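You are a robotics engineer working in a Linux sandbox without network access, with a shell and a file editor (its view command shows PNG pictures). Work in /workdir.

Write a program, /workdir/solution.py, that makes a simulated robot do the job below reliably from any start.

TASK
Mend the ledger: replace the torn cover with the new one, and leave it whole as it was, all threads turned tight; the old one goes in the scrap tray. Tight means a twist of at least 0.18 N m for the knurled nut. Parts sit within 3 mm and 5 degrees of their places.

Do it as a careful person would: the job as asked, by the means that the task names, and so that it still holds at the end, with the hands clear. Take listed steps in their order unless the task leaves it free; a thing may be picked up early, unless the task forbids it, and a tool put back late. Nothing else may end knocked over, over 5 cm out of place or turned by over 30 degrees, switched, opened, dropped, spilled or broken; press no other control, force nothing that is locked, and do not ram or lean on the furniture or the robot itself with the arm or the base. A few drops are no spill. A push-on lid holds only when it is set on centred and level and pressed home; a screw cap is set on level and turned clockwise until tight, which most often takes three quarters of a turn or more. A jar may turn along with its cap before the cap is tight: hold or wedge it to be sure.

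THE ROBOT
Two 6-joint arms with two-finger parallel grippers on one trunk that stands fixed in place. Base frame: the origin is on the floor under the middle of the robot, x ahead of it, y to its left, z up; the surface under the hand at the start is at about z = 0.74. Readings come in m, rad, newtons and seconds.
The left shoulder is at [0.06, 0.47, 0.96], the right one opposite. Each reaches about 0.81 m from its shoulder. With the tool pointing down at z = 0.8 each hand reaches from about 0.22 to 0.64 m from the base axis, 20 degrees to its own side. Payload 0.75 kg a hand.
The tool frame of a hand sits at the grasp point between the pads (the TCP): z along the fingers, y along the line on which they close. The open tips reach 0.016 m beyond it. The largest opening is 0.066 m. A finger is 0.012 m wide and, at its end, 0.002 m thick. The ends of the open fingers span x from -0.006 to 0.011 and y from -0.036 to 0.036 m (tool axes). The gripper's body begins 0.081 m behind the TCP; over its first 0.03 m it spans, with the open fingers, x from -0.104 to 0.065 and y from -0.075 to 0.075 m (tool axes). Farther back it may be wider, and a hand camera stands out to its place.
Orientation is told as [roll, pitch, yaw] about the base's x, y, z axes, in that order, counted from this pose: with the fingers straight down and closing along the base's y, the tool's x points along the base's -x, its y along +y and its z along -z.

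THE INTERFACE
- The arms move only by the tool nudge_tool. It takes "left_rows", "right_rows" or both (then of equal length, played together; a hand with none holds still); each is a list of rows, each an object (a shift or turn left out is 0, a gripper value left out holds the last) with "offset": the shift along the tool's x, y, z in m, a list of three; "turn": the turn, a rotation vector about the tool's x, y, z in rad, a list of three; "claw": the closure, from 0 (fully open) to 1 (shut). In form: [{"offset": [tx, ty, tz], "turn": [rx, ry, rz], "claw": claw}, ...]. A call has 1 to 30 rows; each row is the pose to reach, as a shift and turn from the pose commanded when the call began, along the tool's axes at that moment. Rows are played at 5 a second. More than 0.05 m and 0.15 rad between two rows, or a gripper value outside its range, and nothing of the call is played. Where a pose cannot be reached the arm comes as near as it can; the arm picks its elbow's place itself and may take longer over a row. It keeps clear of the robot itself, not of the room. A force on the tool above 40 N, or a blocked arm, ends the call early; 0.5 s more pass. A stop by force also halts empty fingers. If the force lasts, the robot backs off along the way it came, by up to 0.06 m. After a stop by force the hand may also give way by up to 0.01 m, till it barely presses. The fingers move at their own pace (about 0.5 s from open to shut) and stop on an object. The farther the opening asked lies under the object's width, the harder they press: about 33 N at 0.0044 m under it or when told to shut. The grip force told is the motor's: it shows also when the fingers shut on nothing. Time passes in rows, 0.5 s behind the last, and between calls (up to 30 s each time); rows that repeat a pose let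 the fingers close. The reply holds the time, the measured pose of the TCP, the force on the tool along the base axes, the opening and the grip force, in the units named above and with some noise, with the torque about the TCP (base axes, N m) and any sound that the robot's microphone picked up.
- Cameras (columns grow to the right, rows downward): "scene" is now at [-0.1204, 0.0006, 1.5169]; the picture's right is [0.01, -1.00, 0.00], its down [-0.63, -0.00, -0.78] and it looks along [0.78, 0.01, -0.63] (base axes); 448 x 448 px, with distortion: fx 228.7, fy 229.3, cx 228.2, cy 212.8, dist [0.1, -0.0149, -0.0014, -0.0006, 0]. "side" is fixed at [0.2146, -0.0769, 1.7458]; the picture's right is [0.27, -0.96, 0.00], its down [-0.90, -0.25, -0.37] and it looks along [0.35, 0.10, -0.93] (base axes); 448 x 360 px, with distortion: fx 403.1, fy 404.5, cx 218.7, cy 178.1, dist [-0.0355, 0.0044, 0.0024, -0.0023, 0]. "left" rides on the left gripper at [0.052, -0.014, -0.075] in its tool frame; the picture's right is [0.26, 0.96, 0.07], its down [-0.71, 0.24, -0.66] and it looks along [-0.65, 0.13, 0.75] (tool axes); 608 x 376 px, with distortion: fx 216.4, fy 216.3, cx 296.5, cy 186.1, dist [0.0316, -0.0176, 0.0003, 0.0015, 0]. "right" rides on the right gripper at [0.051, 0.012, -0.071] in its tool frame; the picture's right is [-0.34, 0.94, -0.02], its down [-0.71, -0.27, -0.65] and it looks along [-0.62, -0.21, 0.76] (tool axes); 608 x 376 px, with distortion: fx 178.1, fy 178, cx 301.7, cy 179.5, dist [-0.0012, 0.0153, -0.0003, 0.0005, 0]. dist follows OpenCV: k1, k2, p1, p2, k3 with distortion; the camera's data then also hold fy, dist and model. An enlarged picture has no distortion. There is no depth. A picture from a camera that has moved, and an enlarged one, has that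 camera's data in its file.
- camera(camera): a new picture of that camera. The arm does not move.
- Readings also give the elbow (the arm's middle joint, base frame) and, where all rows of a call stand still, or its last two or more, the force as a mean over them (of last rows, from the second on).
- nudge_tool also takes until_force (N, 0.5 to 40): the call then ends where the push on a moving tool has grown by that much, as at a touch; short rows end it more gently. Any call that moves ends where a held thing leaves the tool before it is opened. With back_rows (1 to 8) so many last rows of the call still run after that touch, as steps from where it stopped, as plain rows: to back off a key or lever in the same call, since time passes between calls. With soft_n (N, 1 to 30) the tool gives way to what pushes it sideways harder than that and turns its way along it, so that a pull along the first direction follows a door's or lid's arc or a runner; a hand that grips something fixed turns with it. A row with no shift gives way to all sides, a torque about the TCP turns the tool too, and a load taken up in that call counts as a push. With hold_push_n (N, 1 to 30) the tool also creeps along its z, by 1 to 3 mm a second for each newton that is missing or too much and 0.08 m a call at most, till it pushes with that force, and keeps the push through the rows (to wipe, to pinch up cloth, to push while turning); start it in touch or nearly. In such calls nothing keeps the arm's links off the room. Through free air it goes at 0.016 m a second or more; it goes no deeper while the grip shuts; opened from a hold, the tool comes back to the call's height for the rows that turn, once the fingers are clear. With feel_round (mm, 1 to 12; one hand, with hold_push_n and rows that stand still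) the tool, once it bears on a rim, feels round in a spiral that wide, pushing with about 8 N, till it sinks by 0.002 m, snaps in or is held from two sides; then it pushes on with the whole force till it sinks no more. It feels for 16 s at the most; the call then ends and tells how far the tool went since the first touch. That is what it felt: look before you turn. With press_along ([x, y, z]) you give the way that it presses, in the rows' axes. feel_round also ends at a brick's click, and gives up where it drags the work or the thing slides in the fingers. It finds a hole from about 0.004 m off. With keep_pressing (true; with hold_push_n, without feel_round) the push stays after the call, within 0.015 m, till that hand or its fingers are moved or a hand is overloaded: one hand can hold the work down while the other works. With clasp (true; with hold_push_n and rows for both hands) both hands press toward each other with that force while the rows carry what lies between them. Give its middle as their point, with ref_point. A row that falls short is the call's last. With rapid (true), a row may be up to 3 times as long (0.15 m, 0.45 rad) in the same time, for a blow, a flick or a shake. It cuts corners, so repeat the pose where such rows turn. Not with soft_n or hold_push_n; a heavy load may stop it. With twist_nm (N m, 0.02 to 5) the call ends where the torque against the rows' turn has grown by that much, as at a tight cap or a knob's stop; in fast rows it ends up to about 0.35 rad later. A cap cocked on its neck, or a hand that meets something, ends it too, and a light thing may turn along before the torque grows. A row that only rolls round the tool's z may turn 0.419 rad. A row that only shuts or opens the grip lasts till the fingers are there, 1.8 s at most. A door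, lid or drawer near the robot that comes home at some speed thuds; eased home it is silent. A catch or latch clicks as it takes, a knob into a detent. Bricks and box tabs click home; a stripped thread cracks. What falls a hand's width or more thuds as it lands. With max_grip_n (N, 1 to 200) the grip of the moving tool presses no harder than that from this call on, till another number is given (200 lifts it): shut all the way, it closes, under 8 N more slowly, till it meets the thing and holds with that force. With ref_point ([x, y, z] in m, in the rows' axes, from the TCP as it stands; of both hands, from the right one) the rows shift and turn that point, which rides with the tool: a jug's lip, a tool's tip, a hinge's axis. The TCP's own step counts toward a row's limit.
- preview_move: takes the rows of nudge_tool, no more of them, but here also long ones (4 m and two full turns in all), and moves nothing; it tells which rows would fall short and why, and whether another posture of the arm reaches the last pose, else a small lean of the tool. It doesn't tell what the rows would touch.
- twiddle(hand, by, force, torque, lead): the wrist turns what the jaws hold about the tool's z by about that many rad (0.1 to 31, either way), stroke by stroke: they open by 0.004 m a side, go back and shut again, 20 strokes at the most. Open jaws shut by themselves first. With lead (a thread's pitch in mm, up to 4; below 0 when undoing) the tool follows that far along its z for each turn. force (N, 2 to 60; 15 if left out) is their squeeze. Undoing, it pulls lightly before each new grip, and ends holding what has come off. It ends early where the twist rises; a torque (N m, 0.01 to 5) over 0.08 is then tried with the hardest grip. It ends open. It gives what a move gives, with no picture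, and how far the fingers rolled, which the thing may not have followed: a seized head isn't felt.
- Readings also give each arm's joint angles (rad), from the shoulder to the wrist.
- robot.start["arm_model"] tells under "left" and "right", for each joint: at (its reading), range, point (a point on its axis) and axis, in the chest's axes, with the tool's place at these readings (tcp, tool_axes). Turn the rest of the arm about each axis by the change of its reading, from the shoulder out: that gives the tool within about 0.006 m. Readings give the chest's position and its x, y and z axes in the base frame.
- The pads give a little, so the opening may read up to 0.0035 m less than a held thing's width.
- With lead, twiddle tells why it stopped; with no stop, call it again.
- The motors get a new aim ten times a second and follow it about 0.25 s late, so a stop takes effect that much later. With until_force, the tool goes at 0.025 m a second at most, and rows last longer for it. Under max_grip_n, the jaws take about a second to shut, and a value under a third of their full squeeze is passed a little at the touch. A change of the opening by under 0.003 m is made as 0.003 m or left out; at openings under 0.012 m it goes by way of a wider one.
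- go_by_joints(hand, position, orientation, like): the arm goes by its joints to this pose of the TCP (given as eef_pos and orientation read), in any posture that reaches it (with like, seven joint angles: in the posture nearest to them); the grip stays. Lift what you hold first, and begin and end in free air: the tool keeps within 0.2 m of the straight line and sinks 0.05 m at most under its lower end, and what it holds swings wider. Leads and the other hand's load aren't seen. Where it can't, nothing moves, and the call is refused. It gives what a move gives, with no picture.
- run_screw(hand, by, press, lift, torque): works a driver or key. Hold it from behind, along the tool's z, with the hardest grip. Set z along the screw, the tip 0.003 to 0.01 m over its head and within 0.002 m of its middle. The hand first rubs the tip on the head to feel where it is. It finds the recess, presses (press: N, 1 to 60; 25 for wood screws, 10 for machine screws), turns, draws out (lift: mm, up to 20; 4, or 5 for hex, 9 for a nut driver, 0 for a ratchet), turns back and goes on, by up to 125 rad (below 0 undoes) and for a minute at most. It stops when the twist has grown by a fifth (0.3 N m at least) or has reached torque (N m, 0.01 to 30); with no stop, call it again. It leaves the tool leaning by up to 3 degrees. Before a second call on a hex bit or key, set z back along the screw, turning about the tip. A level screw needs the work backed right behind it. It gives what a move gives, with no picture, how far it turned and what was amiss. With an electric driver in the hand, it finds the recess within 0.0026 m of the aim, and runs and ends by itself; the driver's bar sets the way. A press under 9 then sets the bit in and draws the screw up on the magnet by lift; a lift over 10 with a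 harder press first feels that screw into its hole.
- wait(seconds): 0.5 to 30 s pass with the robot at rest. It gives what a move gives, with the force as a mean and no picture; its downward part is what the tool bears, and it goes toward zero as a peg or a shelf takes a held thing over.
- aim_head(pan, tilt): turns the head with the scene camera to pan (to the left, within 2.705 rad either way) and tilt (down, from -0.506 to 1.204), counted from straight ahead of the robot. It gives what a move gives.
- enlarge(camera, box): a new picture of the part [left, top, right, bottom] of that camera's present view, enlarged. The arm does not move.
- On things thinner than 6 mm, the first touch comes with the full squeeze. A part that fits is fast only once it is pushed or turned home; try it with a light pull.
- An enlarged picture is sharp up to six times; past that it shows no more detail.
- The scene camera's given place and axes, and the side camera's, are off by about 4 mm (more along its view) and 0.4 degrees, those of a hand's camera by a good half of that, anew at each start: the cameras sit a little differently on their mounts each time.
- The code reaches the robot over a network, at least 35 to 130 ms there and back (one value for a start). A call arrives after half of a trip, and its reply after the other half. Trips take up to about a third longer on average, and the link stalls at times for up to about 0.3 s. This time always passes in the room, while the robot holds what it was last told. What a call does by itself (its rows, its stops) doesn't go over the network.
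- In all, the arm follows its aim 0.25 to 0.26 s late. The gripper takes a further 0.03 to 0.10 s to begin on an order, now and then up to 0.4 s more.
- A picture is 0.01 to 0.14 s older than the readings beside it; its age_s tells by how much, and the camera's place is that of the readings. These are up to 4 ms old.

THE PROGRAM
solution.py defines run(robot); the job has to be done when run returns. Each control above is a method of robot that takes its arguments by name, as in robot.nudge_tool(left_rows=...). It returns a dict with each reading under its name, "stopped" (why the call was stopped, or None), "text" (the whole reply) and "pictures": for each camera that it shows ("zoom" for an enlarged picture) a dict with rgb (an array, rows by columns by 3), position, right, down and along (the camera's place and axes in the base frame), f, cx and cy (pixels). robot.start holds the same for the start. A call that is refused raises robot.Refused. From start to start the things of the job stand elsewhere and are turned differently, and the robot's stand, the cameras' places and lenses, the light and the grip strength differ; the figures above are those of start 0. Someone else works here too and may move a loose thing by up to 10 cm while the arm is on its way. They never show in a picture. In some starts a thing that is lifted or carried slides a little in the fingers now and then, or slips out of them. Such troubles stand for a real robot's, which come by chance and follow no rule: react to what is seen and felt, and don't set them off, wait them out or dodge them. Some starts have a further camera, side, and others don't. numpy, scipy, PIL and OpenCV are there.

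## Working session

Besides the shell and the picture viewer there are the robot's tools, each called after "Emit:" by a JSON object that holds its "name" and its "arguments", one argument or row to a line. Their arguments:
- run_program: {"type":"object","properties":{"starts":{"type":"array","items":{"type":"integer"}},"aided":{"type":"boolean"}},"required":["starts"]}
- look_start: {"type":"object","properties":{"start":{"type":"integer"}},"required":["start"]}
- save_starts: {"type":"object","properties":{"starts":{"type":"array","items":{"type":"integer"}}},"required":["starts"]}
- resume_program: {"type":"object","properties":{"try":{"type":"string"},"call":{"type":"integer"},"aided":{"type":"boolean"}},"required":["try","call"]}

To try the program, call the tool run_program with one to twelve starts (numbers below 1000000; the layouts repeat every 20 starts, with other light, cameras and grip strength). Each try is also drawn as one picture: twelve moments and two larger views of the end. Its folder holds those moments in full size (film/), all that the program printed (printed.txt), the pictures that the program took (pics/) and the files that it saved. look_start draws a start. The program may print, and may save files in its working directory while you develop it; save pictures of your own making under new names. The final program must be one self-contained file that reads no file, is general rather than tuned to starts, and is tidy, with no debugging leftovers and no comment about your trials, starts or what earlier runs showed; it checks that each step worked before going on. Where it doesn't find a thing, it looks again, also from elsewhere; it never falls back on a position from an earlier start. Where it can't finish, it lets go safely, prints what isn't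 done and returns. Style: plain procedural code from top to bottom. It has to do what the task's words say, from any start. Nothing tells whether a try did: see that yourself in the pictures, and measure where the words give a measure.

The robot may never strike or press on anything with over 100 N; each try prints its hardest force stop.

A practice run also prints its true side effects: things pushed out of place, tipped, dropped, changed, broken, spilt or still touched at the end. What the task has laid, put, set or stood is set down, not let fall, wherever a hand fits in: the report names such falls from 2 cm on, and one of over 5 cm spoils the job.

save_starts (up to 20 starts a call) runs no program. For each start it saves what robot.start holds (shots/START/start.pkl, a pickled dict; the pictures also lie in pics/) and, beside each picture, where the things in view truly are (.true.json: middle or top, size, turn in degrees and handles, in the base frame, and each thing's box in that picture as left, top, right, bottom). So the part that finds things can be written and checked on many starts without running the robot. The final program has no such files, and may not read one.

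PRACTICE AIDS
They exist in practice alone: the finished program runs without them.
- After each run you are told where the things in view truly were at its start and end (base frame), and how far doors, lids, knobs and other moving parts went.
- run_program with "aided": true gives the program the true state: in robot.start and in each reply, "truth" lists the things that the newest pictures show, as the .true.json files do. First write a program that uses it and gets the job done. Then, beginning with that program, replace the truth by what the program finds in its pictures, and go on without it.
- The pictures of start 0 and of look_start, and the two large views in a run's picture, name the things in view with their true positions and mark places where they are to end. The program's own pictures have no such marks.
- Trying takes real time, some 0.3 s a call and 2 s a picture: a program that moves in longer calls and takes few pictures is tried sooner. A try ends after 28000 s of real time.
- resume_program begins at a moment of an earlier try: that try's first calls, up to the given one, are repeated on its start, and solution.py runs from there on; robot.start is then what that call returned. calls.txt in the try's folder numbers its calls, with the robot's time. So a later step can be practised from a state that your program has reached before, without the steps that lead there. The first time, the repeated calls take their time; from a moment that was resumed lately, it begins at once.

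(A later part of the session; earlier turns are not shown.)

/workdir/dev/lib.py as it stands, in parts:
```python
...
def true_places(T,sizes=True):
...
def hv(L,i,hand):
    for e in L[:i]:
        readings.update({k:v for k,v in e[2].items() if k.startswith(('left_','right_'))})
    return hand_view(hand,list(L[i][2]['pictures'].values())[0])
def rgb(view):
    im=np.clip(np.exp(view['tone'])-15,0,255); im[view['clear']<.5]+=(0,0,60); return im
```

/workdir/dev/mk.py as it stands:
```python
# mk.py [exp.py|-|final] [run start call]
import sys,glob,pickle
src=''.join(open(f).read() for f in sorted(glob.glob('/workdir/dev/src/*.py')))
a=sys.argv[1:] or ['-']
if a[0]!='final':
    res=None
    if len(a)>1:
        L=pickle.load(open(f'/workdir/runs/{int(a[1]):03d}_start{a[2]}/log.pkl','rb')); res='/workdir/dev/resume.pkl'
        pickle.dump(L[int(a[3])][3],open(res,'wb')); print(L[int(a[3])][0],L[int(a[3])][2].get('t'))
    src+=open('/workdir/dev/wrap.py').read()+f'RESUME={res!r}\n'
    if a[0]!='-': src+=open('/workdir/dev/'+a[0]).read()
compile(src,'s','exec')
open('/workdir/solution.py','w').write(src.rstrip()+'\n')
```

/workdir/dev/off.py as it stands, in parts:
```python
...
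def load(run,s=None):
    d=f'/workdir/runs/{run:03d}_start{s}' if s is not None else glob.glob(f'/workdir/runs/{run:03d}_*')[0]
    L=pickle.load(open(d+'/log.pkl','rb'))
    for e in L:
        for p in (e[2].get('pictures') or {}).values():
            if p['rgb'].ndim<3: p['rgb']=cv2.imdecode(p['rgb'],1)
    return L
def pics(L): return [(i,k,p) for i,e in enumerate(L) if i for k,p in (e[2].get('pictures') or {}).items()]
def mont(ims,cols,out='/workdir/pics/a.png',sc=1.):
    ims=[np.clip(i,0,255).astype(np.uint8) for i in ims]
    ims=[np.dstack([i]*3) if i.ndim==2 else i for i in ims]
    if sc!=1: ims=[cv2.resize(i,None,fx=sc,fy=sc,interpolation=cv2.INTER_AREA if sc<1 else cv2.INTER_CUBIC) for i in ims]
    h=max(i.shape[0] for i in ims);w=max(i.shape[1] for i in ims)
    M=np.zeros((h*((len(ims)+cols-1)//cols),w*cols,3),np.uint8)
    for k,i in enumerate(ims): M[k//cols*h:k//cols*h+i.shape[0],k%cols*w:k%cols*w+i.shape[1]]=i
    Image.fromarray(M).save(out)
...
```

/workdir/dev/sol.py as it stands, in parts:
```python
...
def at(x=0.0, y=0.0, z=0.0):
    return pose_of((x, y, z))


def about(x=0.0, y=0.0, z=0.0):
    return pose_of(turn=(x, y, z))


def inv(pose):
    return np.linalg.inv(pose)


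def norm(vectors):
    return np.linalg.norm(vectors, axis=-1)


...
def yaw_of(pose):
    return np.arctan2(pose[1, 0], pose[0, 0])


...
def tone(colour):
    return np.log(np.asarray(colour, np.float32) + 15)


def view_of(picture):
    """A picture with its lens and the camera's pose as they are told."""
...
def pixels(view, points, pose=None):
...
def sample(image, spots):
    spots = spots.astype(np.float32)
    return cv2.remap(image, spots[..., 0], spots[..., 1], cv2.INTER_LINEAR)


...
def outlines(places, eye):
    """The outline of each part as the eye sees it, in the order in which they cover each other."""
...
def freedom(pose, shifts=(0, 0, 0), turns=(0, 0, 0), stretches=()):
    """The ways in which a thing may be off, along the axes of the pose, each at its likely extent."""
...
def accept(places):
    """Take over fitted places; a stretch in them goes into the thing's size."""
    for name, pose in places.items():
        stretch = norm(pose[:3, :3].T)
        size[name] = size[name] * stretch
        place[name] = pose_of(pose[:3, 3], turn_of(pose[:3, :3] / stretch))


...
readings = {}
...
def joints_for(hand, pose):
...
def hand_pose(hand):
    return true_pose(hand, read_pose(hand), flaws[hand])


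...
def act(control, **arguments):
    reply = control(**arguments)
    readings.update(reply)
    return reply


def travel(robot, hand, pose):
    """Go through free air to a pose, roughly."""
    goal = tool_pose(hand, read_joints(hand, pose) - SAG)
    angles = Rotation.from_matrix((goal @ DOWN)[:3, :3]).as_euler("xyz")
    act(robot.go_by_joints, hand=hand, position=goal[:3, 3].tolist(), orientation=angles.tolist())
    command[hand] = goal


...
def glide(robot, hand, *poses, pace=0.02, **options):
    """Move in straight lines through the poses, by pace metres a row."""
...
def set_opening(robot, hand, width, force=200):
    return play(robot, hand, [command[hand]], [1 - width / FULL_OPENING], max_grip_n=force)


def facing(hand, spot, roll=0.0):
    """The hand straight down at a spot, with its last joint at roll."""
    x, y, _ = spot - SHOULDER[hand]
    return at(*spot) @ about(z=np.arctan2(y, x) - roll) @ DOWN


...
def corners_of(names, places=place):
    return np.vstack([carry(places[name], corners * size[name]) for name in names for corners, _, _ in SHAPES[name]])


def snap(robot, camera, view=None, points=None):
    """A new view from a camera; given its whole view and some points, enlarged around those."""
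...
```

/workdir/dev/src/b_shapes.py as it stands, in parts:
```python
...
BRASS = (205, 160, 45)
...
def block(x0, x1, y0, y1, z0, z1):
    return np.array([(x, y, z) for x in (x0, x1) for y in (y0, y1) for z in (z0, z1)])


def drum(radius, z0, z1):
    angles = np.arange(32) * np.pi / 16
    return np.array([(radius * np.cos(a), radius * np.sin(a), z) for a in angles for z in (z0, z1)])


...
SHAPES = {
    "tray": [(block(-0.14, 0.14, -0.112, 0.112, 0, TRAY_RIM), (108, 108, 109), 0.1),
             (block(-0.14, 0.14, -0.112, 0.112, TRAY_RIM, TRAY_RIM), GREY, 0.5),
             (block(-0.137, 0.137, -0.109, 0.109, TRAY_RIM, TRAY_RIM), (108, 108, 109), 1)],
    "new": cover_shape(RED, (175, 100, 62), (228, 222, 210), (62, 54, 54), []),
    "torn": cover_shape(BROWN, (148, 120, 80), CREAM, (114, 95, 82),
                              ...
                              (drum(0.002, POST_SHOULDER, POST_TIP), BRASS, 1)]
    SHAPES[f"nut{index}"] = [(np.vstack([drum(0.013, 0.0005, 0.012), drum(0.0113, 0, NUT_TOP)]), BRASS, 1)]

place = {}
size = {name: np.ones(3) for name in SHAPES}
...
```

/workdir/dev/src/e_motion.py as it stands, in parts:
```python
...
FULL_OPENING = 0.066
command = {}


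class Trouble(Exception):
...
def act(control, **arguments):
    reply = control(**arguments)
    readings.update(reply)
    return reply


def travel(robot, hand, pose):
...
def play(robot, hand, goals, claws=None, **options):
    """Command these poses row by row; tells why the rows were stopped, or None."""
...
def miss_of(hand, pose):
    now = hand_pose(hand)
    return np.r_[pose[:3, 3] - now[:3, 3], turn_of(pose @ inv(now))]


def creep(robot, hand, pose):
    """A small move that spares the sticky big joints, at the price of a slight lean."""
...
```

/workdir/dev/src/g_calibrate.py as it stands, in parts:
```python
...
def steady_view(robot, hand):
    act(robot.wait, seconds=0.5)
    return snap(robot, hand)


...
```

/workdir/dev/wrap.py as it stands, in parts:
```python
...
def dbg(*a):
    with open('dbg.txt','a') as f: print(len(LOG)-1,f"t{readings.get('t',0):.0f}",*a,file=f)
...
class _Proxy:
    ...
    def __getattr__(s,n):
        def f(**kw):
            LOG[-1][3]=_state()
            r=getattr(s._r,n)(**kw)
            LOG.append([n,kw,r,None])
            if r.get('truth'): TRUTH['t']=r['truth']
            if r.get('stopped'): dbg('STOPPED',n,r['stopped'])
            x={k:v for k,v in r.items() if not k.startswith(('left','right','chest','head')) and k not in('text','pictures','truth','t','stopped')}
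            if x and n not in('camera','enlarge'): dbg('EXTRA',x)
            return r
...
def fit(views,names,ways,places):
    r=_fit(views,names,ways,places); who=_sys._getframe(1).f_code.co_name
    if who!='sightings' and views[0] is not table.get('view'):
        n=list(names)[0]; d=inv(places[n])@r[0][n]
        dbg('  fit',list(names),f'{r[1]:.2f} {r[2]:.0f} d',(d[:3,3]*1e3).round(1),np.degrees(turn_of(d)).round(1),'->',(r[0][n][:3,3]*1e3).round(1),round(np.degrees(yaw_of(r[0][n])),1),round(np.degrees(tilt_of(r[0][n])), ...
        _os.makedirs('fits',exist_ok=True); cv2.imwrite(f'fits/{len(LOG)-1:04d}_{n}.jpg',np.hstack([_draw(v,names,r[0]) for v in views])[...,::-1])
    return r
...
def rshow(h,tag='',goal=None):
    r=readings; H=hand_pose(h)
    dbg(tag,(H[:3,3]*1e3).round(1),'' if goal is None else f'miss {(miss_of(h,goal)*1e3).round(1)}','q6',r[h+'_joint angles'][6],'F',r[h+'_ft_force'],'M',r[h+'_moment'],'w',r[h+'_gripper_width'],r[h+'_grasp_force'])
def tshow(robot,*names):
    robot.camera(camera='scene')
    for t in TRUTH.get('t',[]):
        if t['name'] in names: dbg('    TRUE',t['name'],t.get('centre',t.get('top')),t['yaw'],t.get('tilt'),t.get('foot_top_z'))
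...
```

View /workdir/start0/pics/000_scene.png

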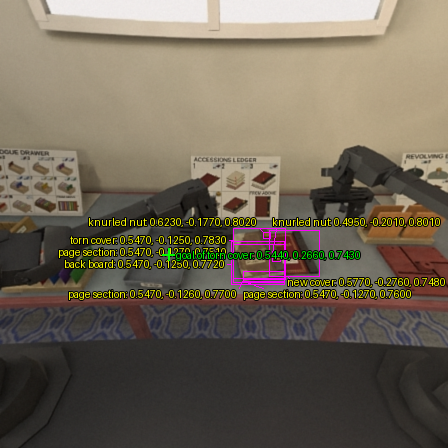

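```bash
cd /workdir/dev; cat t5.py; cat > t6.py <<'E'
from lib import *
import json
ims=[]
for s in range(20):
    L=load(4 if s<10 else 9,s); P=pics(L)
    T=json.load(open(f'/workdir/shots/{s}/pics/000_scene.true.json'))
    T=T if isinstance(T,list) else T['things']
    pl=true_places(T)
    f=lambda n: f"{n} {pl[n][0,3]:.3f} {pl[n][1,3]:.3f} {pl[n][2,3]:.3f} {np.degrees(yaw_of(pl[n])):.0f}" if n in pl else ''
    d=inv(pl['new'])@pl['ledger']
    print(s,f"s{size['new'][0]:.3f}",f('ledger'),'|',f('new'),'|',f('tray'),size['tray'][:2].round(2),'| rel',d[:2,3].round(3),round(np.degrees(yaw_of(d))))
    v=view_of(P[0][2])
    X,Y=np.meshgrid(np.arange(.82,.22,-.003),np.arange(.6,-.66,-.003),indexing='ij')
    pts=np.dstack([X,Y,0*X+pl['new'][2,3]])
    im=np.exp(sample(v['tone'],pixels(v,pts)))-15
    for k in (1,2):
        v=view_of(P[k][2]); sp=pixels(v,pts); m=sample(v['clear'],sp)>.99
        im[m]=(np.exp(sample(v['tone'],sp))-15)[m]
    im=np.clip(im,0,255).astype(np.uint8).copy(); cv2.putText(im,str(s),(4,16),0,.6,(255,255,0),2)
    ims.append(im)
mont(ims,4)
E
python t6.py
```

```text
from lib import *
BOOK=['torn','ledger','nut0','nut1']
class Fake:
    def __init__(s,P): s.P=P; s.next=0
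    def camera(s,camera): return {'pictures':{'scene':s.P[0][2]}}
    def enlarge(s,camera,box): s.n+=1; return {'pictures':{'zoom':s.P[s.next or s.n][2]}}
ims=[]
for s in [int(a) for a in sys.argv[1:]] or list(range(20))+[22,25]:
    L=load(4 if s<10 else 9,s); P=pics(L); T=true_places(L[P[0][0]][2]['truth']); S0=dict(size)
    for n in size: size[n]=np.ones(3)
    place.clear(); r=Fake(P); r.n=0; survey(r); o=f'{s}'; t=time.time()
    for k,n in((3,'torn'),(4,'new'),(5,'tray')):
        r.next=k; r.n=0
        if k==3: v=search(r,{n:on_ledger(n) for n in BOOK},rise=0,stretches=[(.04,)*3]); size['new']=size['torn']
        if k==4: v=search(r,{'new':at()},BOOK,lean=0)
        if k==5: v=search(r,{'tray':at()},BOOK+['new'],0,0,[(.04,0,0),(0,.04,0)])
        if v: d=inv(T[n])@place[n]; o+=f' | {r.n} h{hue_error([n],place):.2f} {(d[:3,3]*1e3).round(0)} {np.degrees(turn_of(d)[2]).round(1)} {(size[n]/S0[n]).round(3)[:1+(k==5)]}'
        else: o+=' | FAIL'; place.update({m:T[m] for m in (BOOK if k==3 else [n])})
    ims.append((table['map']*150+128+(table['bare']&table['top'])[...,None]*np.array([0,60,0])-60*(table['top']==0)[...,None])[::-1,::-1])
    print(o,round(time.time()-t))
mont(ims[:20],4)
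0 s1.053 ledger 0.560 -0.191 0.743 11 | new 0.583 -0.343 0.740 5 | tray 0.544 0.266 0.739 -5 [1.07 0.97] | rel [-0.01   0.153] 6
1 s1.071 ledger 0.421 -0.211 0.751 -23 | new 0.506 -0.405 0.748 6 | tray 0.491 0.244 0.748 -12 [1.05 1.06] | rel [-0.064  0.202] -29
2 s1.018 ledger 0.531 -0.310 0.751 11 | new 0.602 -0.374 0.747 -12 | tray 0.484 0.165 0.747 24 [0.98 0.94] | rel [-0.083  0.048] 23
3 s1.053 ledger 0.509 -0.188 0.746 14 | new 0.521 -0.283 0.741 21 | tray 0.462 0.215 0.741 19 [0.93 0.92] | rel [0.023 0.092] -7
4 s0.987 ledger 0.423 -0.129 0.747 8 | new 0.470 -0.200 0.743 17 | tray 0.434 0.426 0.744 28 [0.99 0.97] | rel [-0.025  0.083] -9
5 s1.031 ledger 0.469 -0.176 0.736 6 | new 0.496 -0.217 0.732 1 | tray 0.462 0.220 0.732 18 [1.01 1.02] | rel [-0.027  0.042] 5
6 s1.000 ledger 0.455 -0.092 0.750 16 | new 0.451 -0.237 0.747 15 | tray 0.567 0.321 0.747 -10 [1.02 1.  ] | rel [0.042 0.139] 1
7 s1.031 ledger 0.450 -0.194 0.730 12 | new 0.466 -0.371 0.730 9 | tray 0.489 0.216 0.730 1 [1.03 0.97] | rel [0.011 0.178] 3
8 s1.053 ledger 0.436 -0.127 0.734 8 | new 0.552 -0.200 0.731 17 | tray 0.417 0.276 0.730 13 [0.97 0.94] | rel [-0.089  0.104] -9
9 s0.991 ledger 0.463 -0.190 0.735 -6 | new 0.457 -0.392 0.735 11 | tray 0.535 0.224 0.735 20 [0.93 1.03] | rel [0.045 0.197] -17
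10 s0.964 ledger 0.488 -0.172 0.740 -8 | new 0.454 -0.244 0.736 -21 | tray 0.547 0.135 0.736 -98 [0.96 0.95] | rel [0.007 0.079] 13
11 s1.062 ledger 0.458 -0.039 0.745 5 | new 0.467 -0.210 0.746 5 | tray 0.553 0.345 0.746 9 [0.97 0.98] | rel [0.006 0.171] 0
12 s0.964 ledger 0.439 -0.072 0.740 -13 | new 0.405 -0.355 0.740 -3 | tray 0.511 0.241 0.740 -8 [0.97 1.06] | rel [0.02  0.284] -10
13 s1.009 ledger 0.437 -0.097 0.744 14 | new 0.576 -0.369 0.744 14 | tray 0.407 0.254 0.743 2 [1.06 1.06] | rel [-0.069  0.298] 0
14 s0.933 ledger 0.410 -0.073 0.753 -13 | new 0.455 -0.153 0.749 -2 | tray 0.554 0.241 0.749 -22 [0.94 0.92] | rel [-0.048  0.078] -11
15 s0.951 ledger 0.419 -0.200 0.733 -52 | new 0.431 -0.353 0.730 -14 | tray 0.525 0.177 0.731 -12 [1.01 1.03] | rel [-0.049  0.145] -38
16 s1.062 ledger 0.431 -0.109 0.748 -15 | new 0.463 -0.294 0.746 6 | tray 0.449 0.289 0.746 -8 [0.95 1.04] | rel [-0.012  0.187] -21
17 s1.004 ledger 0.507 -0.146 0.737 -7 | new 0.637 -0.336 0.737 23 | tray 0.518 0.233 0.737 29 [0.99 0.94] | rel [-0.045  0.226] -30
18 s1.000 ledger 0.450 -0.262 0.735 -26 | new 0.478 -0.388 0.732 -30 | tray 0.465 0.159 0.732 -29 [1.07 1.01] | rel [-0.088  0.096] 4
19 s0.996 ledger 0.420 -0.002 0.744 -3 | new 0.588 -0.312 0.744 7 | tray 0.481 0.324 0.744 6 [0.98 1.05] | rel [-0.129  0.329] -10
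```

View /workdir/pics/a.png

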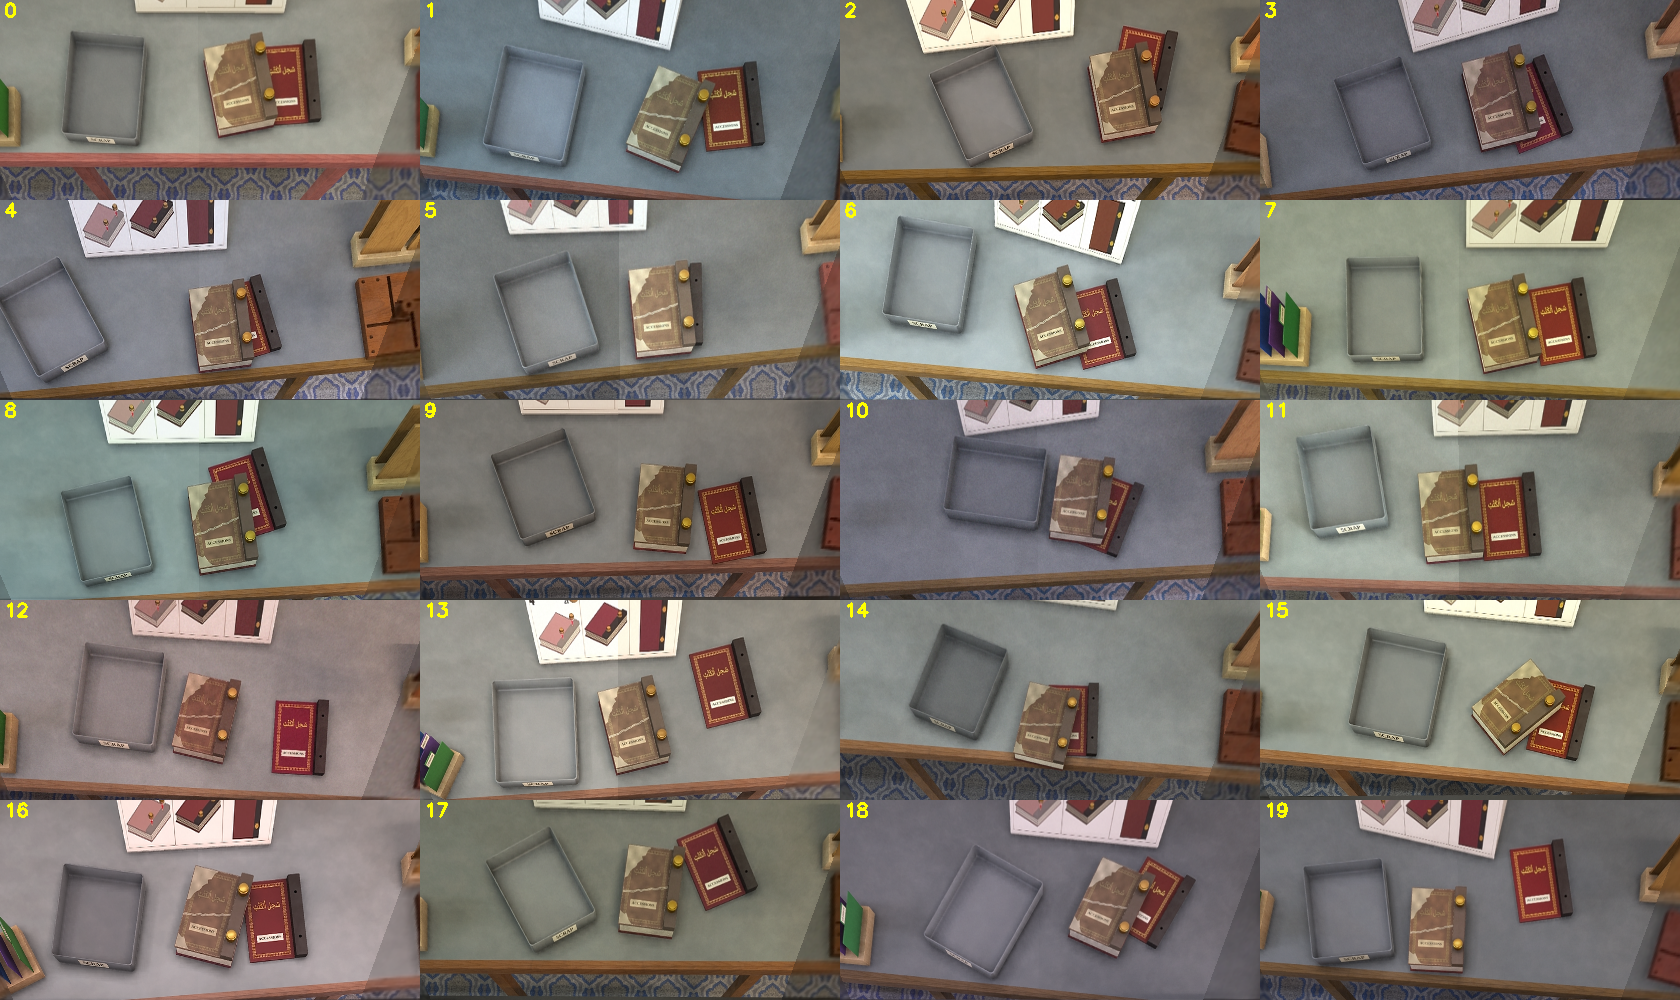

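```bash
cd /workdir/dev; cat >> lib.py <<'E'
def restore(L,i):
    for e in L[:i+1]:
        readings.update({k:v for k,v in e[2].items() if k.startswith(('left_','right_'))})
    st=L[i][3] or L[i-1][3]
    for k,v in st.items():
        g=getattr(sol,k)
        if isinstance(g,list): g[:]=v
        else:
            if k!='table': g.clear()
            g.update(v)
def wire(view,names,places=None,sc=1):
    places=place if places is None else places
    im=cv2.resize(np.clip(rgb(view),0,255).astype(np.uint8),None,fx=sc,fy=sc,interpolation=cv2.INTER_CUBIC)
    for n,ring,_,_ in outlines({n:places[n] for n in names},view['pose'][:3,3]):
        cv2.polylines(im,[(((pixels(view,ring)+.5)*sc-.5)*16).astype(np.int32)],True,(0,255,255),1,cv2.LINE_AA,4)
    return im
E
cat > t.py <<'E'
from lib import *
ims=[]
for s in (7,25):
    L=load(11,s)
    for i in (49,50,):
        restore(L,i-1); v=hv(L,i,'right'); ims.append(wire(v,['nut0']))
L=load(8,7)
P=pics(L); print([(i,k) for i,k,p in P])
ims+=[p['rgb'] for i,k,p in P[-2:]]
mont(ims,2)
E
python t.py
```

```text
[(3, 'right'), (9, 'scene'), (10, 'right'), (12, 'right'), (13, 'zoom'), (15, 'right'), (16, 'zoom'), (17, 'scene'), (18, 'zoom'), (39, 'scene'), (40, 'right'), (42, 'scene'), (45, 'scene'), (48, 'scene'), (51, 'scene'), (54, 'scene'), (57, 'scene'), (60, 'scene'), (63, 'scene'), (66, 'scene'), (77, 'scene')]
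```

View /workdir/pics/a.png

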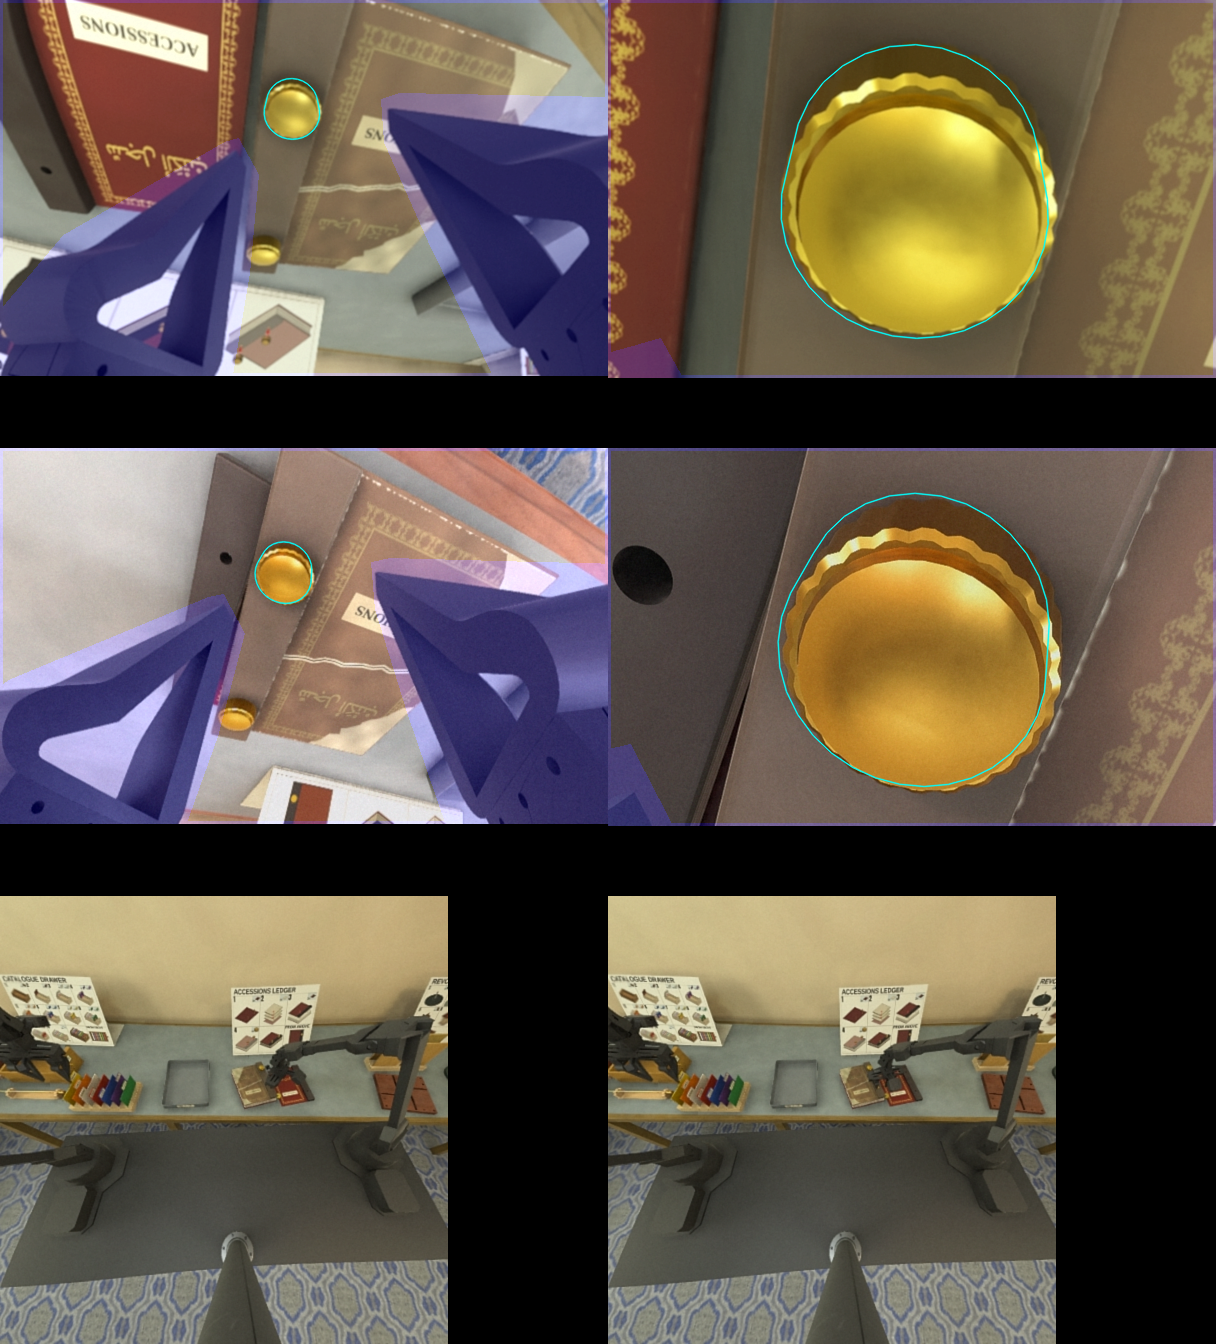

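```bash
cd /workdir/dev; cat > t.py <<'E'
from lib import *
def small(v,k):
    w=dict(v); w['tone']=tone(cv2.resize(np.exp(v['tone'])-15,None,fx=1/k,fy=1/k,interpolation=cv2.INTER_AREA)); w['clear']=cv2.resize(v['clear'],None,fx=1/k,fy=1/k,interpolation=cv2.INTER_AREA)
    w['focal']=v['focal']/k; w['middle']=(v['middle']+.5)/k-.5; return w
for R,z0,z1,r,z2 in ((.013,.0005,.012,.0113,.0145),(.0130,.001,.012,.0113,.0145),(.0132,.001,.0115,.0113,.0145)):
  SHAPES['nut0']=[(np.vstack([drum(R, z0, z1), drum(r, 0, z2)]), BRASS, 1)]
  print(R,z0)
  for s in (7,25):
    L=load(11,s); P=[i for i,k,p in pics(L) if i>45 and k=='zoom']
    for i in P[:4]:
        restore(L,i-1); v=hv(L,i-1,'right'); z=small(hv(L,i,'right'),2); o=''
        for vv,zz in (([v],.0005),([v,z],.0005),([v,z],.003)):
            pl,sh,c=fit(vv,['nut0'],freedom(place['nut0'],(.003,.003,zz)),place)
            o+=f' | {sh:.2f} {c:.0f} {((pl["nut0"]-place["nut0"])[:3,3]*1e3).round(1)}'
        print(o)
E
python t.py; cat e5.py | head -50
```

```text
0.013 0.0005
 | 0.31 29 [3.5 1.8 0. ] | 0.38 95 [4.1 2.1 0.1] | 0.35 97 [3.9 2.  0.9]
 | 0.25 28 [2.5 3.  0. ] | 0.35 97 [3.3 3.3 0.2] | 0.35 94 [3.  3.1 1.6]
 | 0.21 28 [ 3.  3. -0.] | 0.39 96 [3.5 3.4 0.1] | 0.41 93 [3.3 3.2 1.2]
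 | 0.32 28 [4.8 2.4 0. ] | 0.46 91 [5.4 2.8 0.1] | 0.42 91 [5.  2.6 1.3]
 | 0.41 29 [4.1 1.5 0.1] | 0.23 95 [4.2 1.5 0.1] | 0.34 94 [2.6 1.5 4.9]
 | 0.57 28 [2.8 2.8 0.1] | 0.34 97 [2.6 3.1 0.1] | 0.71 100 [-0.4  0.6  1.9]
 | 0.61 28 [2.9 2.2 0.1] | 0.28 97 [2.9 2.5 0. ] | 0.30 99 [2.4 2.1 2.6]
 | 0.46 28 [5.  2.  0.1] | 0.29 95 [ 5.1  2.1 -0. ] | 0.42 91 [3.5 1.2 5.9]
0.013 0.001
 | 0.34 29 [3.3 1.7 0. ] | 0.36 97 [4.  2.  0.1] | 0.32 94 [3.5 1.9 1.8]
 | 0.25 28 [2.4 2.8 0. ] | 0.33 97 [3.2 3.3 0.1] | 0.31 93 [1.8 1.4 5.9]
 | 0.19 27 [ 2.9  2.7 -0. ] | 0.38 95 [3.4 3.3 0.1] | 0.39 95 [3.3 3.2 0.6]
 | 0.33 27 [4.7 2.3 0. ] | 0.42 92 [5.3 2.7 0.1] | 0.38 91 [4.9 2.6 1. ]
 | 0.41 29 [4.  1.4 0.1] | 0.24 96 [4.2 1.3 0.2] | 0.31 94 [2.8 1.4 3.8]
 | 0.79 29 [0.6 0.6 0.2] | 0.59 98 [0.1 0.7 0.6] | 0.73 99 [-0.7  0.5  2.6]
 | 0.61 28 [2.7 2.1 0. ] | 0.33 96 [2.4 2.2 0.1] | 0.28 97 [2.4 2.  2.4]
 | 0.48 27 [4.8 2.  0.1] | 0.28 93 [ 5.3  2.1 -0. ] | 0.40 91 [3.3 1.1 5.8]
0.0132 0.001
 | 0.38 29 [3.6 1.7 0. ] | 0.36 98 [ 4.3  2.2 -0. ] | 0.31 95 [2.5 1.2 5.8]
 | 0.25 28 [2.7 2.8 0. ] | 0.35 96 [ 3.5  3.5 -0.1] | 0.36 95 [ 3.6  3.6 -0.6]
 | 0.19 27 [ 3.1  2.8 -0. ] | 0.39 94 [ 3.7  3.5 -0.2] | 0.37 95 [ 3.9  3.6 -0.9]
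 | 0.32 28 [4.9 2.3 0. ] | 0.37 93 [ 5.5  2.9 -0. ] | 0.39 93 [ 5.6  2.9 -0.2]
 | 0.48 29 [4.2 1.4 0.1] | 0.26 95 [4.2 1.6 0.2] | 0.28 93 [3.4 1.5 2.5]
 | 0.86 29 [0.7 0.6 0.1] | 0.64 98 [0.1 0.9 0.8] | 0.80 99 [-0.4  0.8  2.1]
 | 0.57 28 [ 3.   2.3 -0. ] | 0.30 96 [3.  2.3 0.1] | 0.30 97 [2.9 2.3 0.7]
 | 0.50 28 [5.1 2.  0. ] | 0.37 92 [5.8 2.  0.1] | 0.38 92 [4.  1.3 4.7]
def run(robot):
    init(robot)
    goto('left',[0.28,0.52,1.04],[0,0,0])
    goto('right',[0.28,-0.52,1.04],[0,0,0])
    r=call('aim_head',pan=0,tilt=0.9)
    c=cam('scene')
    T=LOG[-1][2]
    zoom('scene',c,around([0.52,-0.18,0.75],0.3))
    zoom('scene',c,around([0.5,0.28,0.75],0.28))
    for n in('torn cover','new cover'):
        zoom('scene',c,around(truth(n,T)[0]['centre'],0.15))
    zoom('scene',c,around([t for t in truth('scrap tray',T) if 'top' in t][0]['top'],0.19))
    C=np.array(truth('torn cover',T)[0]['centre'])
    for h,sg in(('right',-1),('left',1)):
        sh=np.array([0.06,0.47*sg,C[2]]); d=C-sh; a=np.arctan2(d[1],d[0]); A=rv([0,0,a]); b=min(np.linalg.norm(d)-0.08,0.47)
        for dr,dt,z,yaw,pit,rol in [(0,0,.17,0,.2,0),(0.03,0,.09,1.1,0,0),(0,-.1,.10,.5,0,-.35),(-.06,0,.08,0,-.3,0),(0,.1,.10,-.5,0,.35),(0.03,0,.09,-1.1,0,0),(0,0,.09,0,.4,0),(-.1,0,.19,0,0.1,0),(0,-.1,.12,.4,0.2,.3),(0,.1,.12,-.4,0.2,-.3)]:
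            goto(h,sh+A@[b+dr,dt,z],to_rpy(A@rv([rol,pit,0])@rv([0,0,yaw])@FLIP)); c=cam(h)
        goto(h,[0.28,0.52*sg,1.04],[0,0,0])
    save()
```

```bash
cd /workdir/dev; cat > t.py <<'E'
from lib import *
ims=[]
for s in (7,25):
    L=load(11,s)
    restore(L,49); v=hv(L,49,'right'); z=hv(L,50,'right')
    c=pixels(v,place['nut0'][:3,3]).astype(int)
    for w in (v,z):
        t=w['tone']
        if w is v: t=cv2.resize(t[c[1]-35:c[1]+55,c[0]-45:c[0]+45],None,fx=4,fy=4,interpolation=0)
        else: t=t[8:368,130:490]
        ims+=[np.exp(t)-15,((t[...,0]+t[...,1])/2-t[...,2])*150]
    print((np.exp(z['tone'][20:130:8,305])-15).round().astype(int).tolist())
mont(ims,4)
E
python t.py
```

```text
[[87, 76, 58], [81, 70, 54], [75, 67, 50], [80, 62, 20], [79, 61, 19], [79, 61, 18], [79, 61, 18], [202, 172, 45], [199, 171, 50], [132, 103, 18], [122, 85, 2], [247, 227, 90], [241, 210, 64], [227, 196, 56]]
[[103, 87, 77], [97, 86, 77], [93, 79, 70], [89, 76, 69], [80, 55, 36], [81, 49, 24], [80, 46, 19], [83, 53, 25], [201, 143, 49], [202, 142, 51], [148, 82, 17], [141, 75, 15], [227, 214, 129], [227, 196, 96]]
```

View /workdir/pics/a.png

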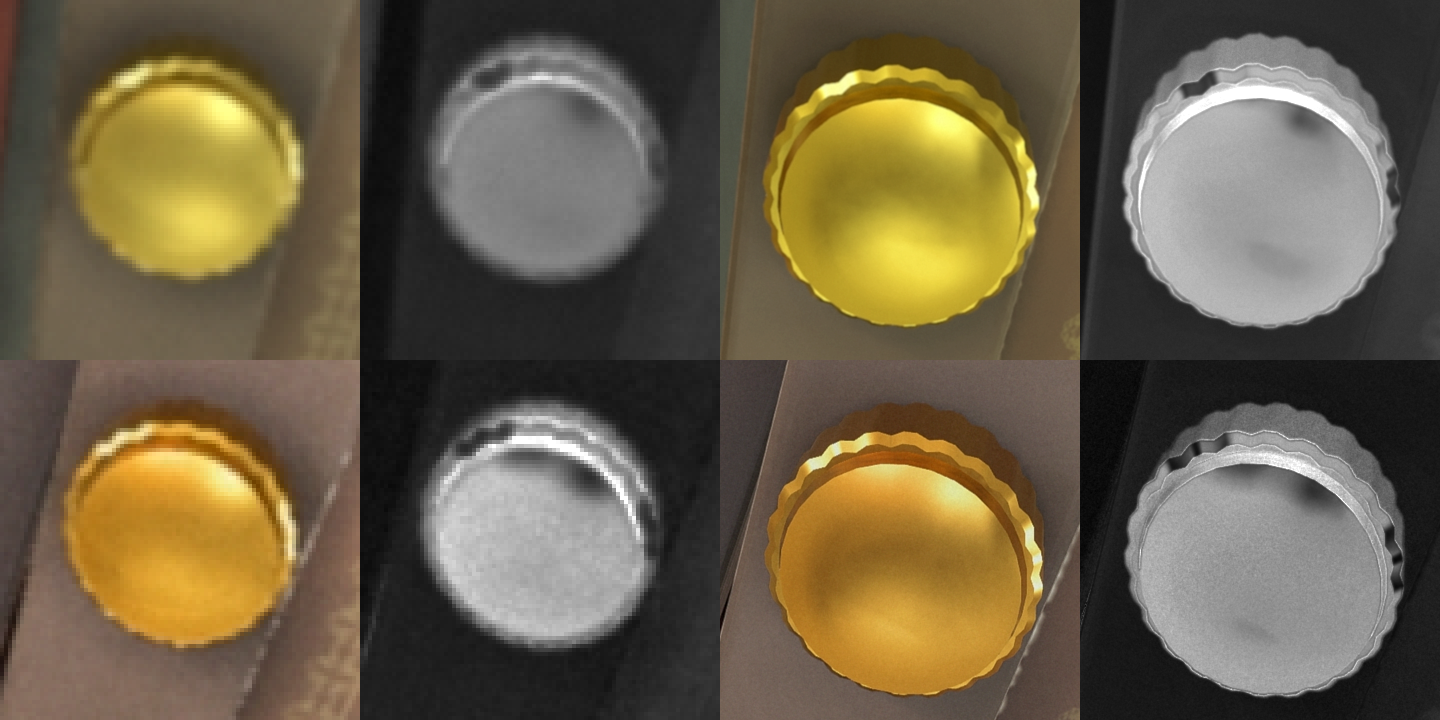

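```bash
cd /workdir/dev; cat > t.py <<'E'
from lib import *
def small(v,k):
    w=dict(v); t=v['tone']; y=(t[...,0]+t[...,1])/2-t[...,2]; t=np.float32(y[...,None]*(1/3,1/3,-2/3)+5)
    w['tone']=cv2.resize(t,None,fx=1/k,fy=1/k,interpolation=cv2.INTER_AREA); w['clear']=cv2.resize(v['clear'],None,fx=1/k,fy=1/k,interpolation=cv2.INTER_AREA)
    w['focal']=v['focal']/k; w['middle']=(v['middle']+.5)/k-.5; return w
for R,z0,z1,r,z2 in ((.013,.0005,.012,.0113,.0145),(.0131,.001,.0115,.0113,.0145)):
  SHAPES['nut0']=[(np.vstack([drum(R, z0, z1), drum(r, 0, z2)]), BRASS, 1)]
  print(R,z0)
  for s in (7,25):
    L=load(11,s); P=[i for i,k,p in pics(L) if i>45 and k=='zoom']
    for i in P:
        restore(L,i-1); v=hv(L,i-1,'right'); z=hv(L,i,'right'); o=''
        pl,sh,c=fit([v],['torn'],freedom(place['nut0'],(.003,.003,.0005),(0,0,.01)),place); o+=f' {sh:.2f} {(((pl["torn"]@inv(place["torn"])@place["nut0"])-place["nut0"])[:3,3]*1e3).round(1)}'
        for vv,zz in (([small(z,2)],.0002),([small(z,4)],.0002),([small(z,4)],.003)):
            pl,sh,c=fit(vv,['nut0'],freedom(place['nut0'],(.003,.003,zz)),place)
            o+=f' | {sh:.2f} {c:.0f} {((pl["nut0"]-place["nut0"])[:3,3]*1e3).round(1)}'
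        print(o)
E
python t.py
```

```text
0.013 0.0005
 0.71 [-0.1 -0.1  0. ] | 0.73 71 [-0.5  0.2  0.1] | 0.89 35 [-0.4  0.2  0. ] | 0.94 36 [-0.8  0.1  0.8]
 0.66 [-0.5 -0.3  0.2] | 0.69 70 [-0.5  0.2  0.1] | 0.97 35 [-0.5  0.2  0.1] | 1.00 35 [-0.9 -0.1  1.1]
 0.60 [-0.5  0.   0.1] | 0.71 70 [-0.4  0.3  0.1] | 0.97 35 [-0.5  0.4  0. ] | 0.97 35 [-0.8  0.1  1. ]
 0.76 [-0.1  0.2  0.2] | 0.75 76 [-0.2  0.4  0.1] | 0.89 38 [-0.2  0.4  0. ] | 0.87 38 [-0.6  0.4  0.6]
 0.72 [-1.  -0.2  0.6] | 0.78 72 [-0.3  0.2  0.1] | 0.92 36 [-0.3  0.3  0. ] | 0.86 36 [-0.7  0.2  0.8]
 0.78 [-1.2 -0.1  0.5] | 0.84 76 [-0.2  0.3  0. ] | 0.89 38 [-0.3  0.4  0. ] | 0.95 38 [-0.6  0.2  0.6]
 0.86 [-0.1  0.   0.2] | 0.67 70 [0.2 0.7 0.1] | 0.74 35 [0.2 0.7 0. ] | 0.92 36 [-0.6  0.9  1.7]
 0.73 [ 0.  -0.4  0.1] | 0.59 70 [0.3 0.8 0.1] | 0.83 35 [0.  1.2 0.1] | 1.00 35 [-0.6  0.7  2.2]
 0.84 [-0.3 -0.4 -0. ] | 0.69 70 [0.  0.6 0.1] | 0.89 35 [-0.1  0.8  0.1] | 1.00 35 [-0.8  0.6  2. ]
 0.83 [-0.2 -0.3  0.2] | 0.68 72 [0.1 1.1 0.1] | 0.81 36 [0.2 0.8 0.1] | 0.95 37 [-0.6  0.7  1.4]
 0.93 [-0.4 -0.3  0.3] | 0.70 71 [-0.   1.   0.1] | 0.92 36 [0.1 0.7 0. ] | 0.89 36 [-0.5  0.7  1.2]
 0.86 [-0.3 -0.4  0.2] | 0.77 73 [0.5 0.9 0. ] | 0.89 36 [0.4 1.  0. ] | 0.95 37 [0.1 0.9 0.7]
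0.0131 0.001
 0.71 [-0.1 -0.1  0. ] | 0.80 70 [-0.4  0.2  0.2] | 0.97 35 [-0.4  0.2  0.1] | 0.94 35 [-0.8  0.1  1.1]
 0.66 [-0.5 -0.3  0.2] | 0.83 69 [-0.5  0.2  0.2] | 1.00 35 [-0.5  0.2  0.1] | 1.00 35 [-0.8 -0.1  1.3]
 0.60 [-0.5  0.   0.1] | 0.75 69 [-0.4  0.3  0.2] | 0.97 35 [-0.5  0.5  0.1] | 1.00 35 [-0.8  0.1  1.3]
 0.76 [-0.1  0.2  0.2] | 0.81 75 [-0.3  0.4  0.2] | 0.87 38 [-0.2  0.4  0.1] | 0.95 38 [-0.8  0.3  1.2]
 0.72 [-1.  -0.2  0.6] | 0.81 75 [-0.3  0.3  0.2] | 0.89 38 [-0.3  0.3  0.1] | 0.95 38 [-0.9  0.2  1.3]
 0.78 [-1.2 -0.1  0.5] | 0.81 75 [-0.3  0.4  0.2] | 0.97 38 [-0.4  0.4  0.1] | 0.97 38 [-0.8  0.1  1.1]
 0.86 [-0.1  0.   0.2] | 0.64 69 [0.2 0.8 0.1] | 0.74 35 [0.2 0.8 0.1] | 0.91 35 [-0.6  0.9  2. ]
 0.73 [ 0.  -0.4  0.1] | 0.55 69 [0.4 0.8 0.1] | 0.91 34 [0.  1.1 0.1] | 1.00 35 [-0.5  0.8  2.4]
 0.84 [-0.3 -0.4 -0. ] | 0.68 69 [0.1 0.7 0.1] | 0.85 34 [-0.1  0.7  0.1] | 0.94 35 [-0.8  0.7  2. ]
 0.83 [-0.2 -0.3  0.2] | 0.71 75 [0.1 1.2 0.2] | 0.84 38 [0.2 0.7 0.1] | 0.97 38 [-0.7  0.7  1.8]
 0.93 [-0.4 -0.3  0.3] | 0.69 75 [0.  1.2 0.2] | 0.78 37 [0.2 0.6 0.1] | 0.92 38 [-0.7  0.7  1.7]
 0.86 [-0.3 -0.4  0.2] | 0.70 76 [0.5 1.  0.1] | 0.89 38 [0.5 1.1 0.1] | 0.95 38 [-0.2  0.8  1.4]
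```

```bash
cd /workdir/dev; sed -i 's/drum(0.013, 0.0005, 0.012)/drum(0.0133, 0.0005, 0.0118)/' src/b_shapes.py
python - <<'E'
s=open('wrap.py').read()
s=s.replace("if x and n not in('camera','enlarge')","if x and n not in('camera','enlarge')")
open('wrap.py','w').write(s)
s=open('src/e_motion.py').read()
s=s.replace("""command = {}
""","""command = {}
held = {}
""").replace("""    readings.update(reply)
""","""    readings.update(reply)
    for hand, (name, grip) in held.items():
        place[name] = hand_pose(hand) @ grip
""")
open('src/e_motion.py','w').write(s)
E
cat > src/h_handling.py <<'E'

# ---------------------------------------------------------------- handling

def brass_view(robot, camera, view, points):
    """A close view that shows only how yellow things are, which the glints on brass hardly change."""
    view = snap(robot, camera, view, points)
    yellow = view["tone"] @ np.float32([0.5, 0.5, -1])
    view["tone"] = 5 + yellow[..., None] * np.float32([1, 1, -2]) / 3
    for key in ("tone", "clear"):
        view[key] = cv2.resize(view[key], None, fx=1 / 3, fy=1 / 3, interpolation=cv2.INTER_AREA)
    view["focal"], view["middle"] = view["focal"] / 3, (view["middle"] - 1) / 3
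    return view


def see_brass(robot, view, name, doubt=0.003, rise=0.0003):
    """Fit a nut or a post in the right hand's view; tells whether it is there."""
    corners = corners_of([name])
    close = brass_view(robot, "right", view, np.vstack([corners + 1.5 * doubt * way for way in block(-1, 1, -1, 1, 0, 0)]))
    places, share, count = fit([close], [name], freedom(place[name], (doubt, doubt, rise)), place)
    if share > 0.6 and count > 6:
        accept(places)
    return share > 0.6 and count > 6


def settle(robot, hand, pose, within=0.0007):
    """Creep up to a pose till the hand is close enough."""
    for _ in range(5):
        miss = miss_of(hand, pose)
        if norm(miss[:3] * (1, 1, 0.6)) < within:
            break
        creep(robot, hand, pose)


def roll(robot, angle, claw, step=0.4, rise=0.0, **options):
    """Work the right hand's fingers, then turn its last joint to an angle."""
    start = command["right"]
    angle -= joints_for("right", start)[5]
    count = int(abs(angle) / step) + 1
    goals = [start @ at(z=-rise * k / count) @ about(z=angle * k / count) for k in range(count + 1)]
    return play(robot, "right", goals, [claw], **options)

E
grep -n "def roll" -A14 base.py; cat e4.py; grep -n "nudge" ../runs/008_start7/calls.txt | sed -n 25,30p | cut -c1-300
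```

```text
80:def roll(h,by,claw=None,end=None,step=0.4,dz=0,**kw):
81-    n=int(np.ceil(abs(by)/step)); rows=[]
82-    if claw is not None: rows+=[{'claw':claw}]
83-    rows+=[{'turn':[0,0,by*i/n]} for i in range(1,n+1)]
84-    if end is not None: rows+=[dict(rows[-1]),dict(rows[-1],claw=end)]
85-    S[h]=(S[h][0],S[h][1]@rv([0,0,by]))
86-    return call('nudge_tool',**{h+'_rows':rows},**kw)
87-def q6(h): return S['r'][h+'_joint angles'][6]
88-def rshow(h,tag=''):
89-    r=S['r']; print(len(LOG)-1,tag,'t',r['t'],(real(h)[0]*1000).round(1),np.degrees(real(h)[1][:2,2]).round(1),'q6',q6(h),'F',r[h+'_ft_force'],'M',r[h+'_moment'],'w',r[h+'_gripper_width'],r[h+'_grasp_force'])
90-def ik(m,p,R,q):
91-    q=np.array(q,float)
92-    for i in range(6):
93-        a,A,_,_=fk(m,q); q+=np.linalg.lstsq(jac(m,q),np.r_[p-a,tov(R@A.T)],rcond=1e-6)[0]
94-    return q
def nut():
    cam('scene'); t=min(truth('knurled nut'),key=lambda t:t['centre'][0]); print('   ',t['centre'],t['yaw'],t['tilt'],[(t['centre'],t['yaw']) for t in truth('torn cover')])
def run(robot):
    import os; print(os.getcwd(),os.path.exists('/workdir/dev/base.py'),list(robot.start)[-4:])
    resume(robot); h='right'
    DQ['right']=np.radians([-0.05,0.43,0,0.17,-1.54,1.77,-2.33])
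    roll(h,-2.4); shift(h,[0,0,0],claw=1); rshow(h); p0,R0=real(h); cam(h)
    for i in range(5): shift(h,[0,0,0.004]); rshow(h)
    nut(); cam(h)
    shift(h,[0,0,0.025]); rshow(h); c=cam(h); zoom(h,c,around(pose(h)[0]-[0,0,0.05],0.03))
    shift(h,[0,-0.05,0.0]); c=cam(h); zoom(h,c,around(pose(h)[0]+[0,0.05,-0.06],0.03))
    c=cam('scene'); zoom('scene',c,around([0.387,-0.206,0.79],0.08))
    shift(h,[0,0.05,0.0])
    servo(h,p0+[0.002,0,0.010],R0,n=10,tol=0.0006)
    for i in range(9): shift(h,[0,0,-0.002]); rshow(h)
    nut(); cam(h)
    shift(h,[0,0,0],claw=0.35); nut(); rshow(h)
    roll(h,-3.3)
    for k in range(8):
        r=roll(h,5.7,claw=1,twist_nm=0.3,step=0.3); rshow(h); extra(r); nut()
        if r['stopped']: break
        roll(h,-5.7,claw=0.35)
    shift(h,[0,0,0],hold=3); rshow(h)
    for k in range(8):
        r=roll(h,0.02); rshow(h); extra(r)
    nut()
    save()
38:38 62.5 s nudge_tool
41:41 66.4 s nudge_tool
42:42 67.2 s nudge_tool
43:43 71.8 s nudge_tool
46:46 75.5 s nudge_tool
47:47 80.1 s nudge_tool
```

```bash
cd /workdir/dev; cat > x2.py <<'E'
def experiment(robot):
    h='right'; n='nut0'; s=size[n][0]
    spot=place[n][:3,3]
    travel(robot,h,facing(h,spot+(0,0,0.08)))
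    set_opening(robot,h,0.046)
    glide(robot,h,facing(h,spot+(0,0,0.045)))
    see_brass(robot,steady_view(robot,h),n)
    seat=place[n].copy()
    g=facing(h,place[n][:3,3]+(0,0,0.020))
    glide(robot,h,g,pace=.008); rshow(h,'down',g); settle(robot,h,g); rshow(h,'settled',g)
    tshow(robot,'knurled nut','torn cover')
    for k in range(7):
        roll(robot,2.85,0.35); rshow(h,'back',g)
        roll(robot,-2.85,1,rise=0.001); rshow(h,'undo',g); tshow(robot,'knurled nut')
    roll(robot,-1,0.35); roll(robot,0,1); rshow(h,'hold',g)
    place[n]=seat@at(z=0.0055); held[h]=(n,inv(hand_pose(h))@place[n])
    glide(robot,h,at(z=0.045)@g,pace=.006); rshow(h,'up',g); tshow(robot,'knurled nut','torn cover')
    place['post0']=seat
    v=steady_view(robot,h); see_brass(robot,v,n,rise=.002); see_brass(robot,v,'post0'); held[h]=(n,inv(hand_pose(h))@place[n]); dbg(held[h][1])
    act(robot.wait,seconds=.5);act(robot.wait,seconds=.5)
E
python mk.py x2.py 11 7 41
```

```text
camera None
```

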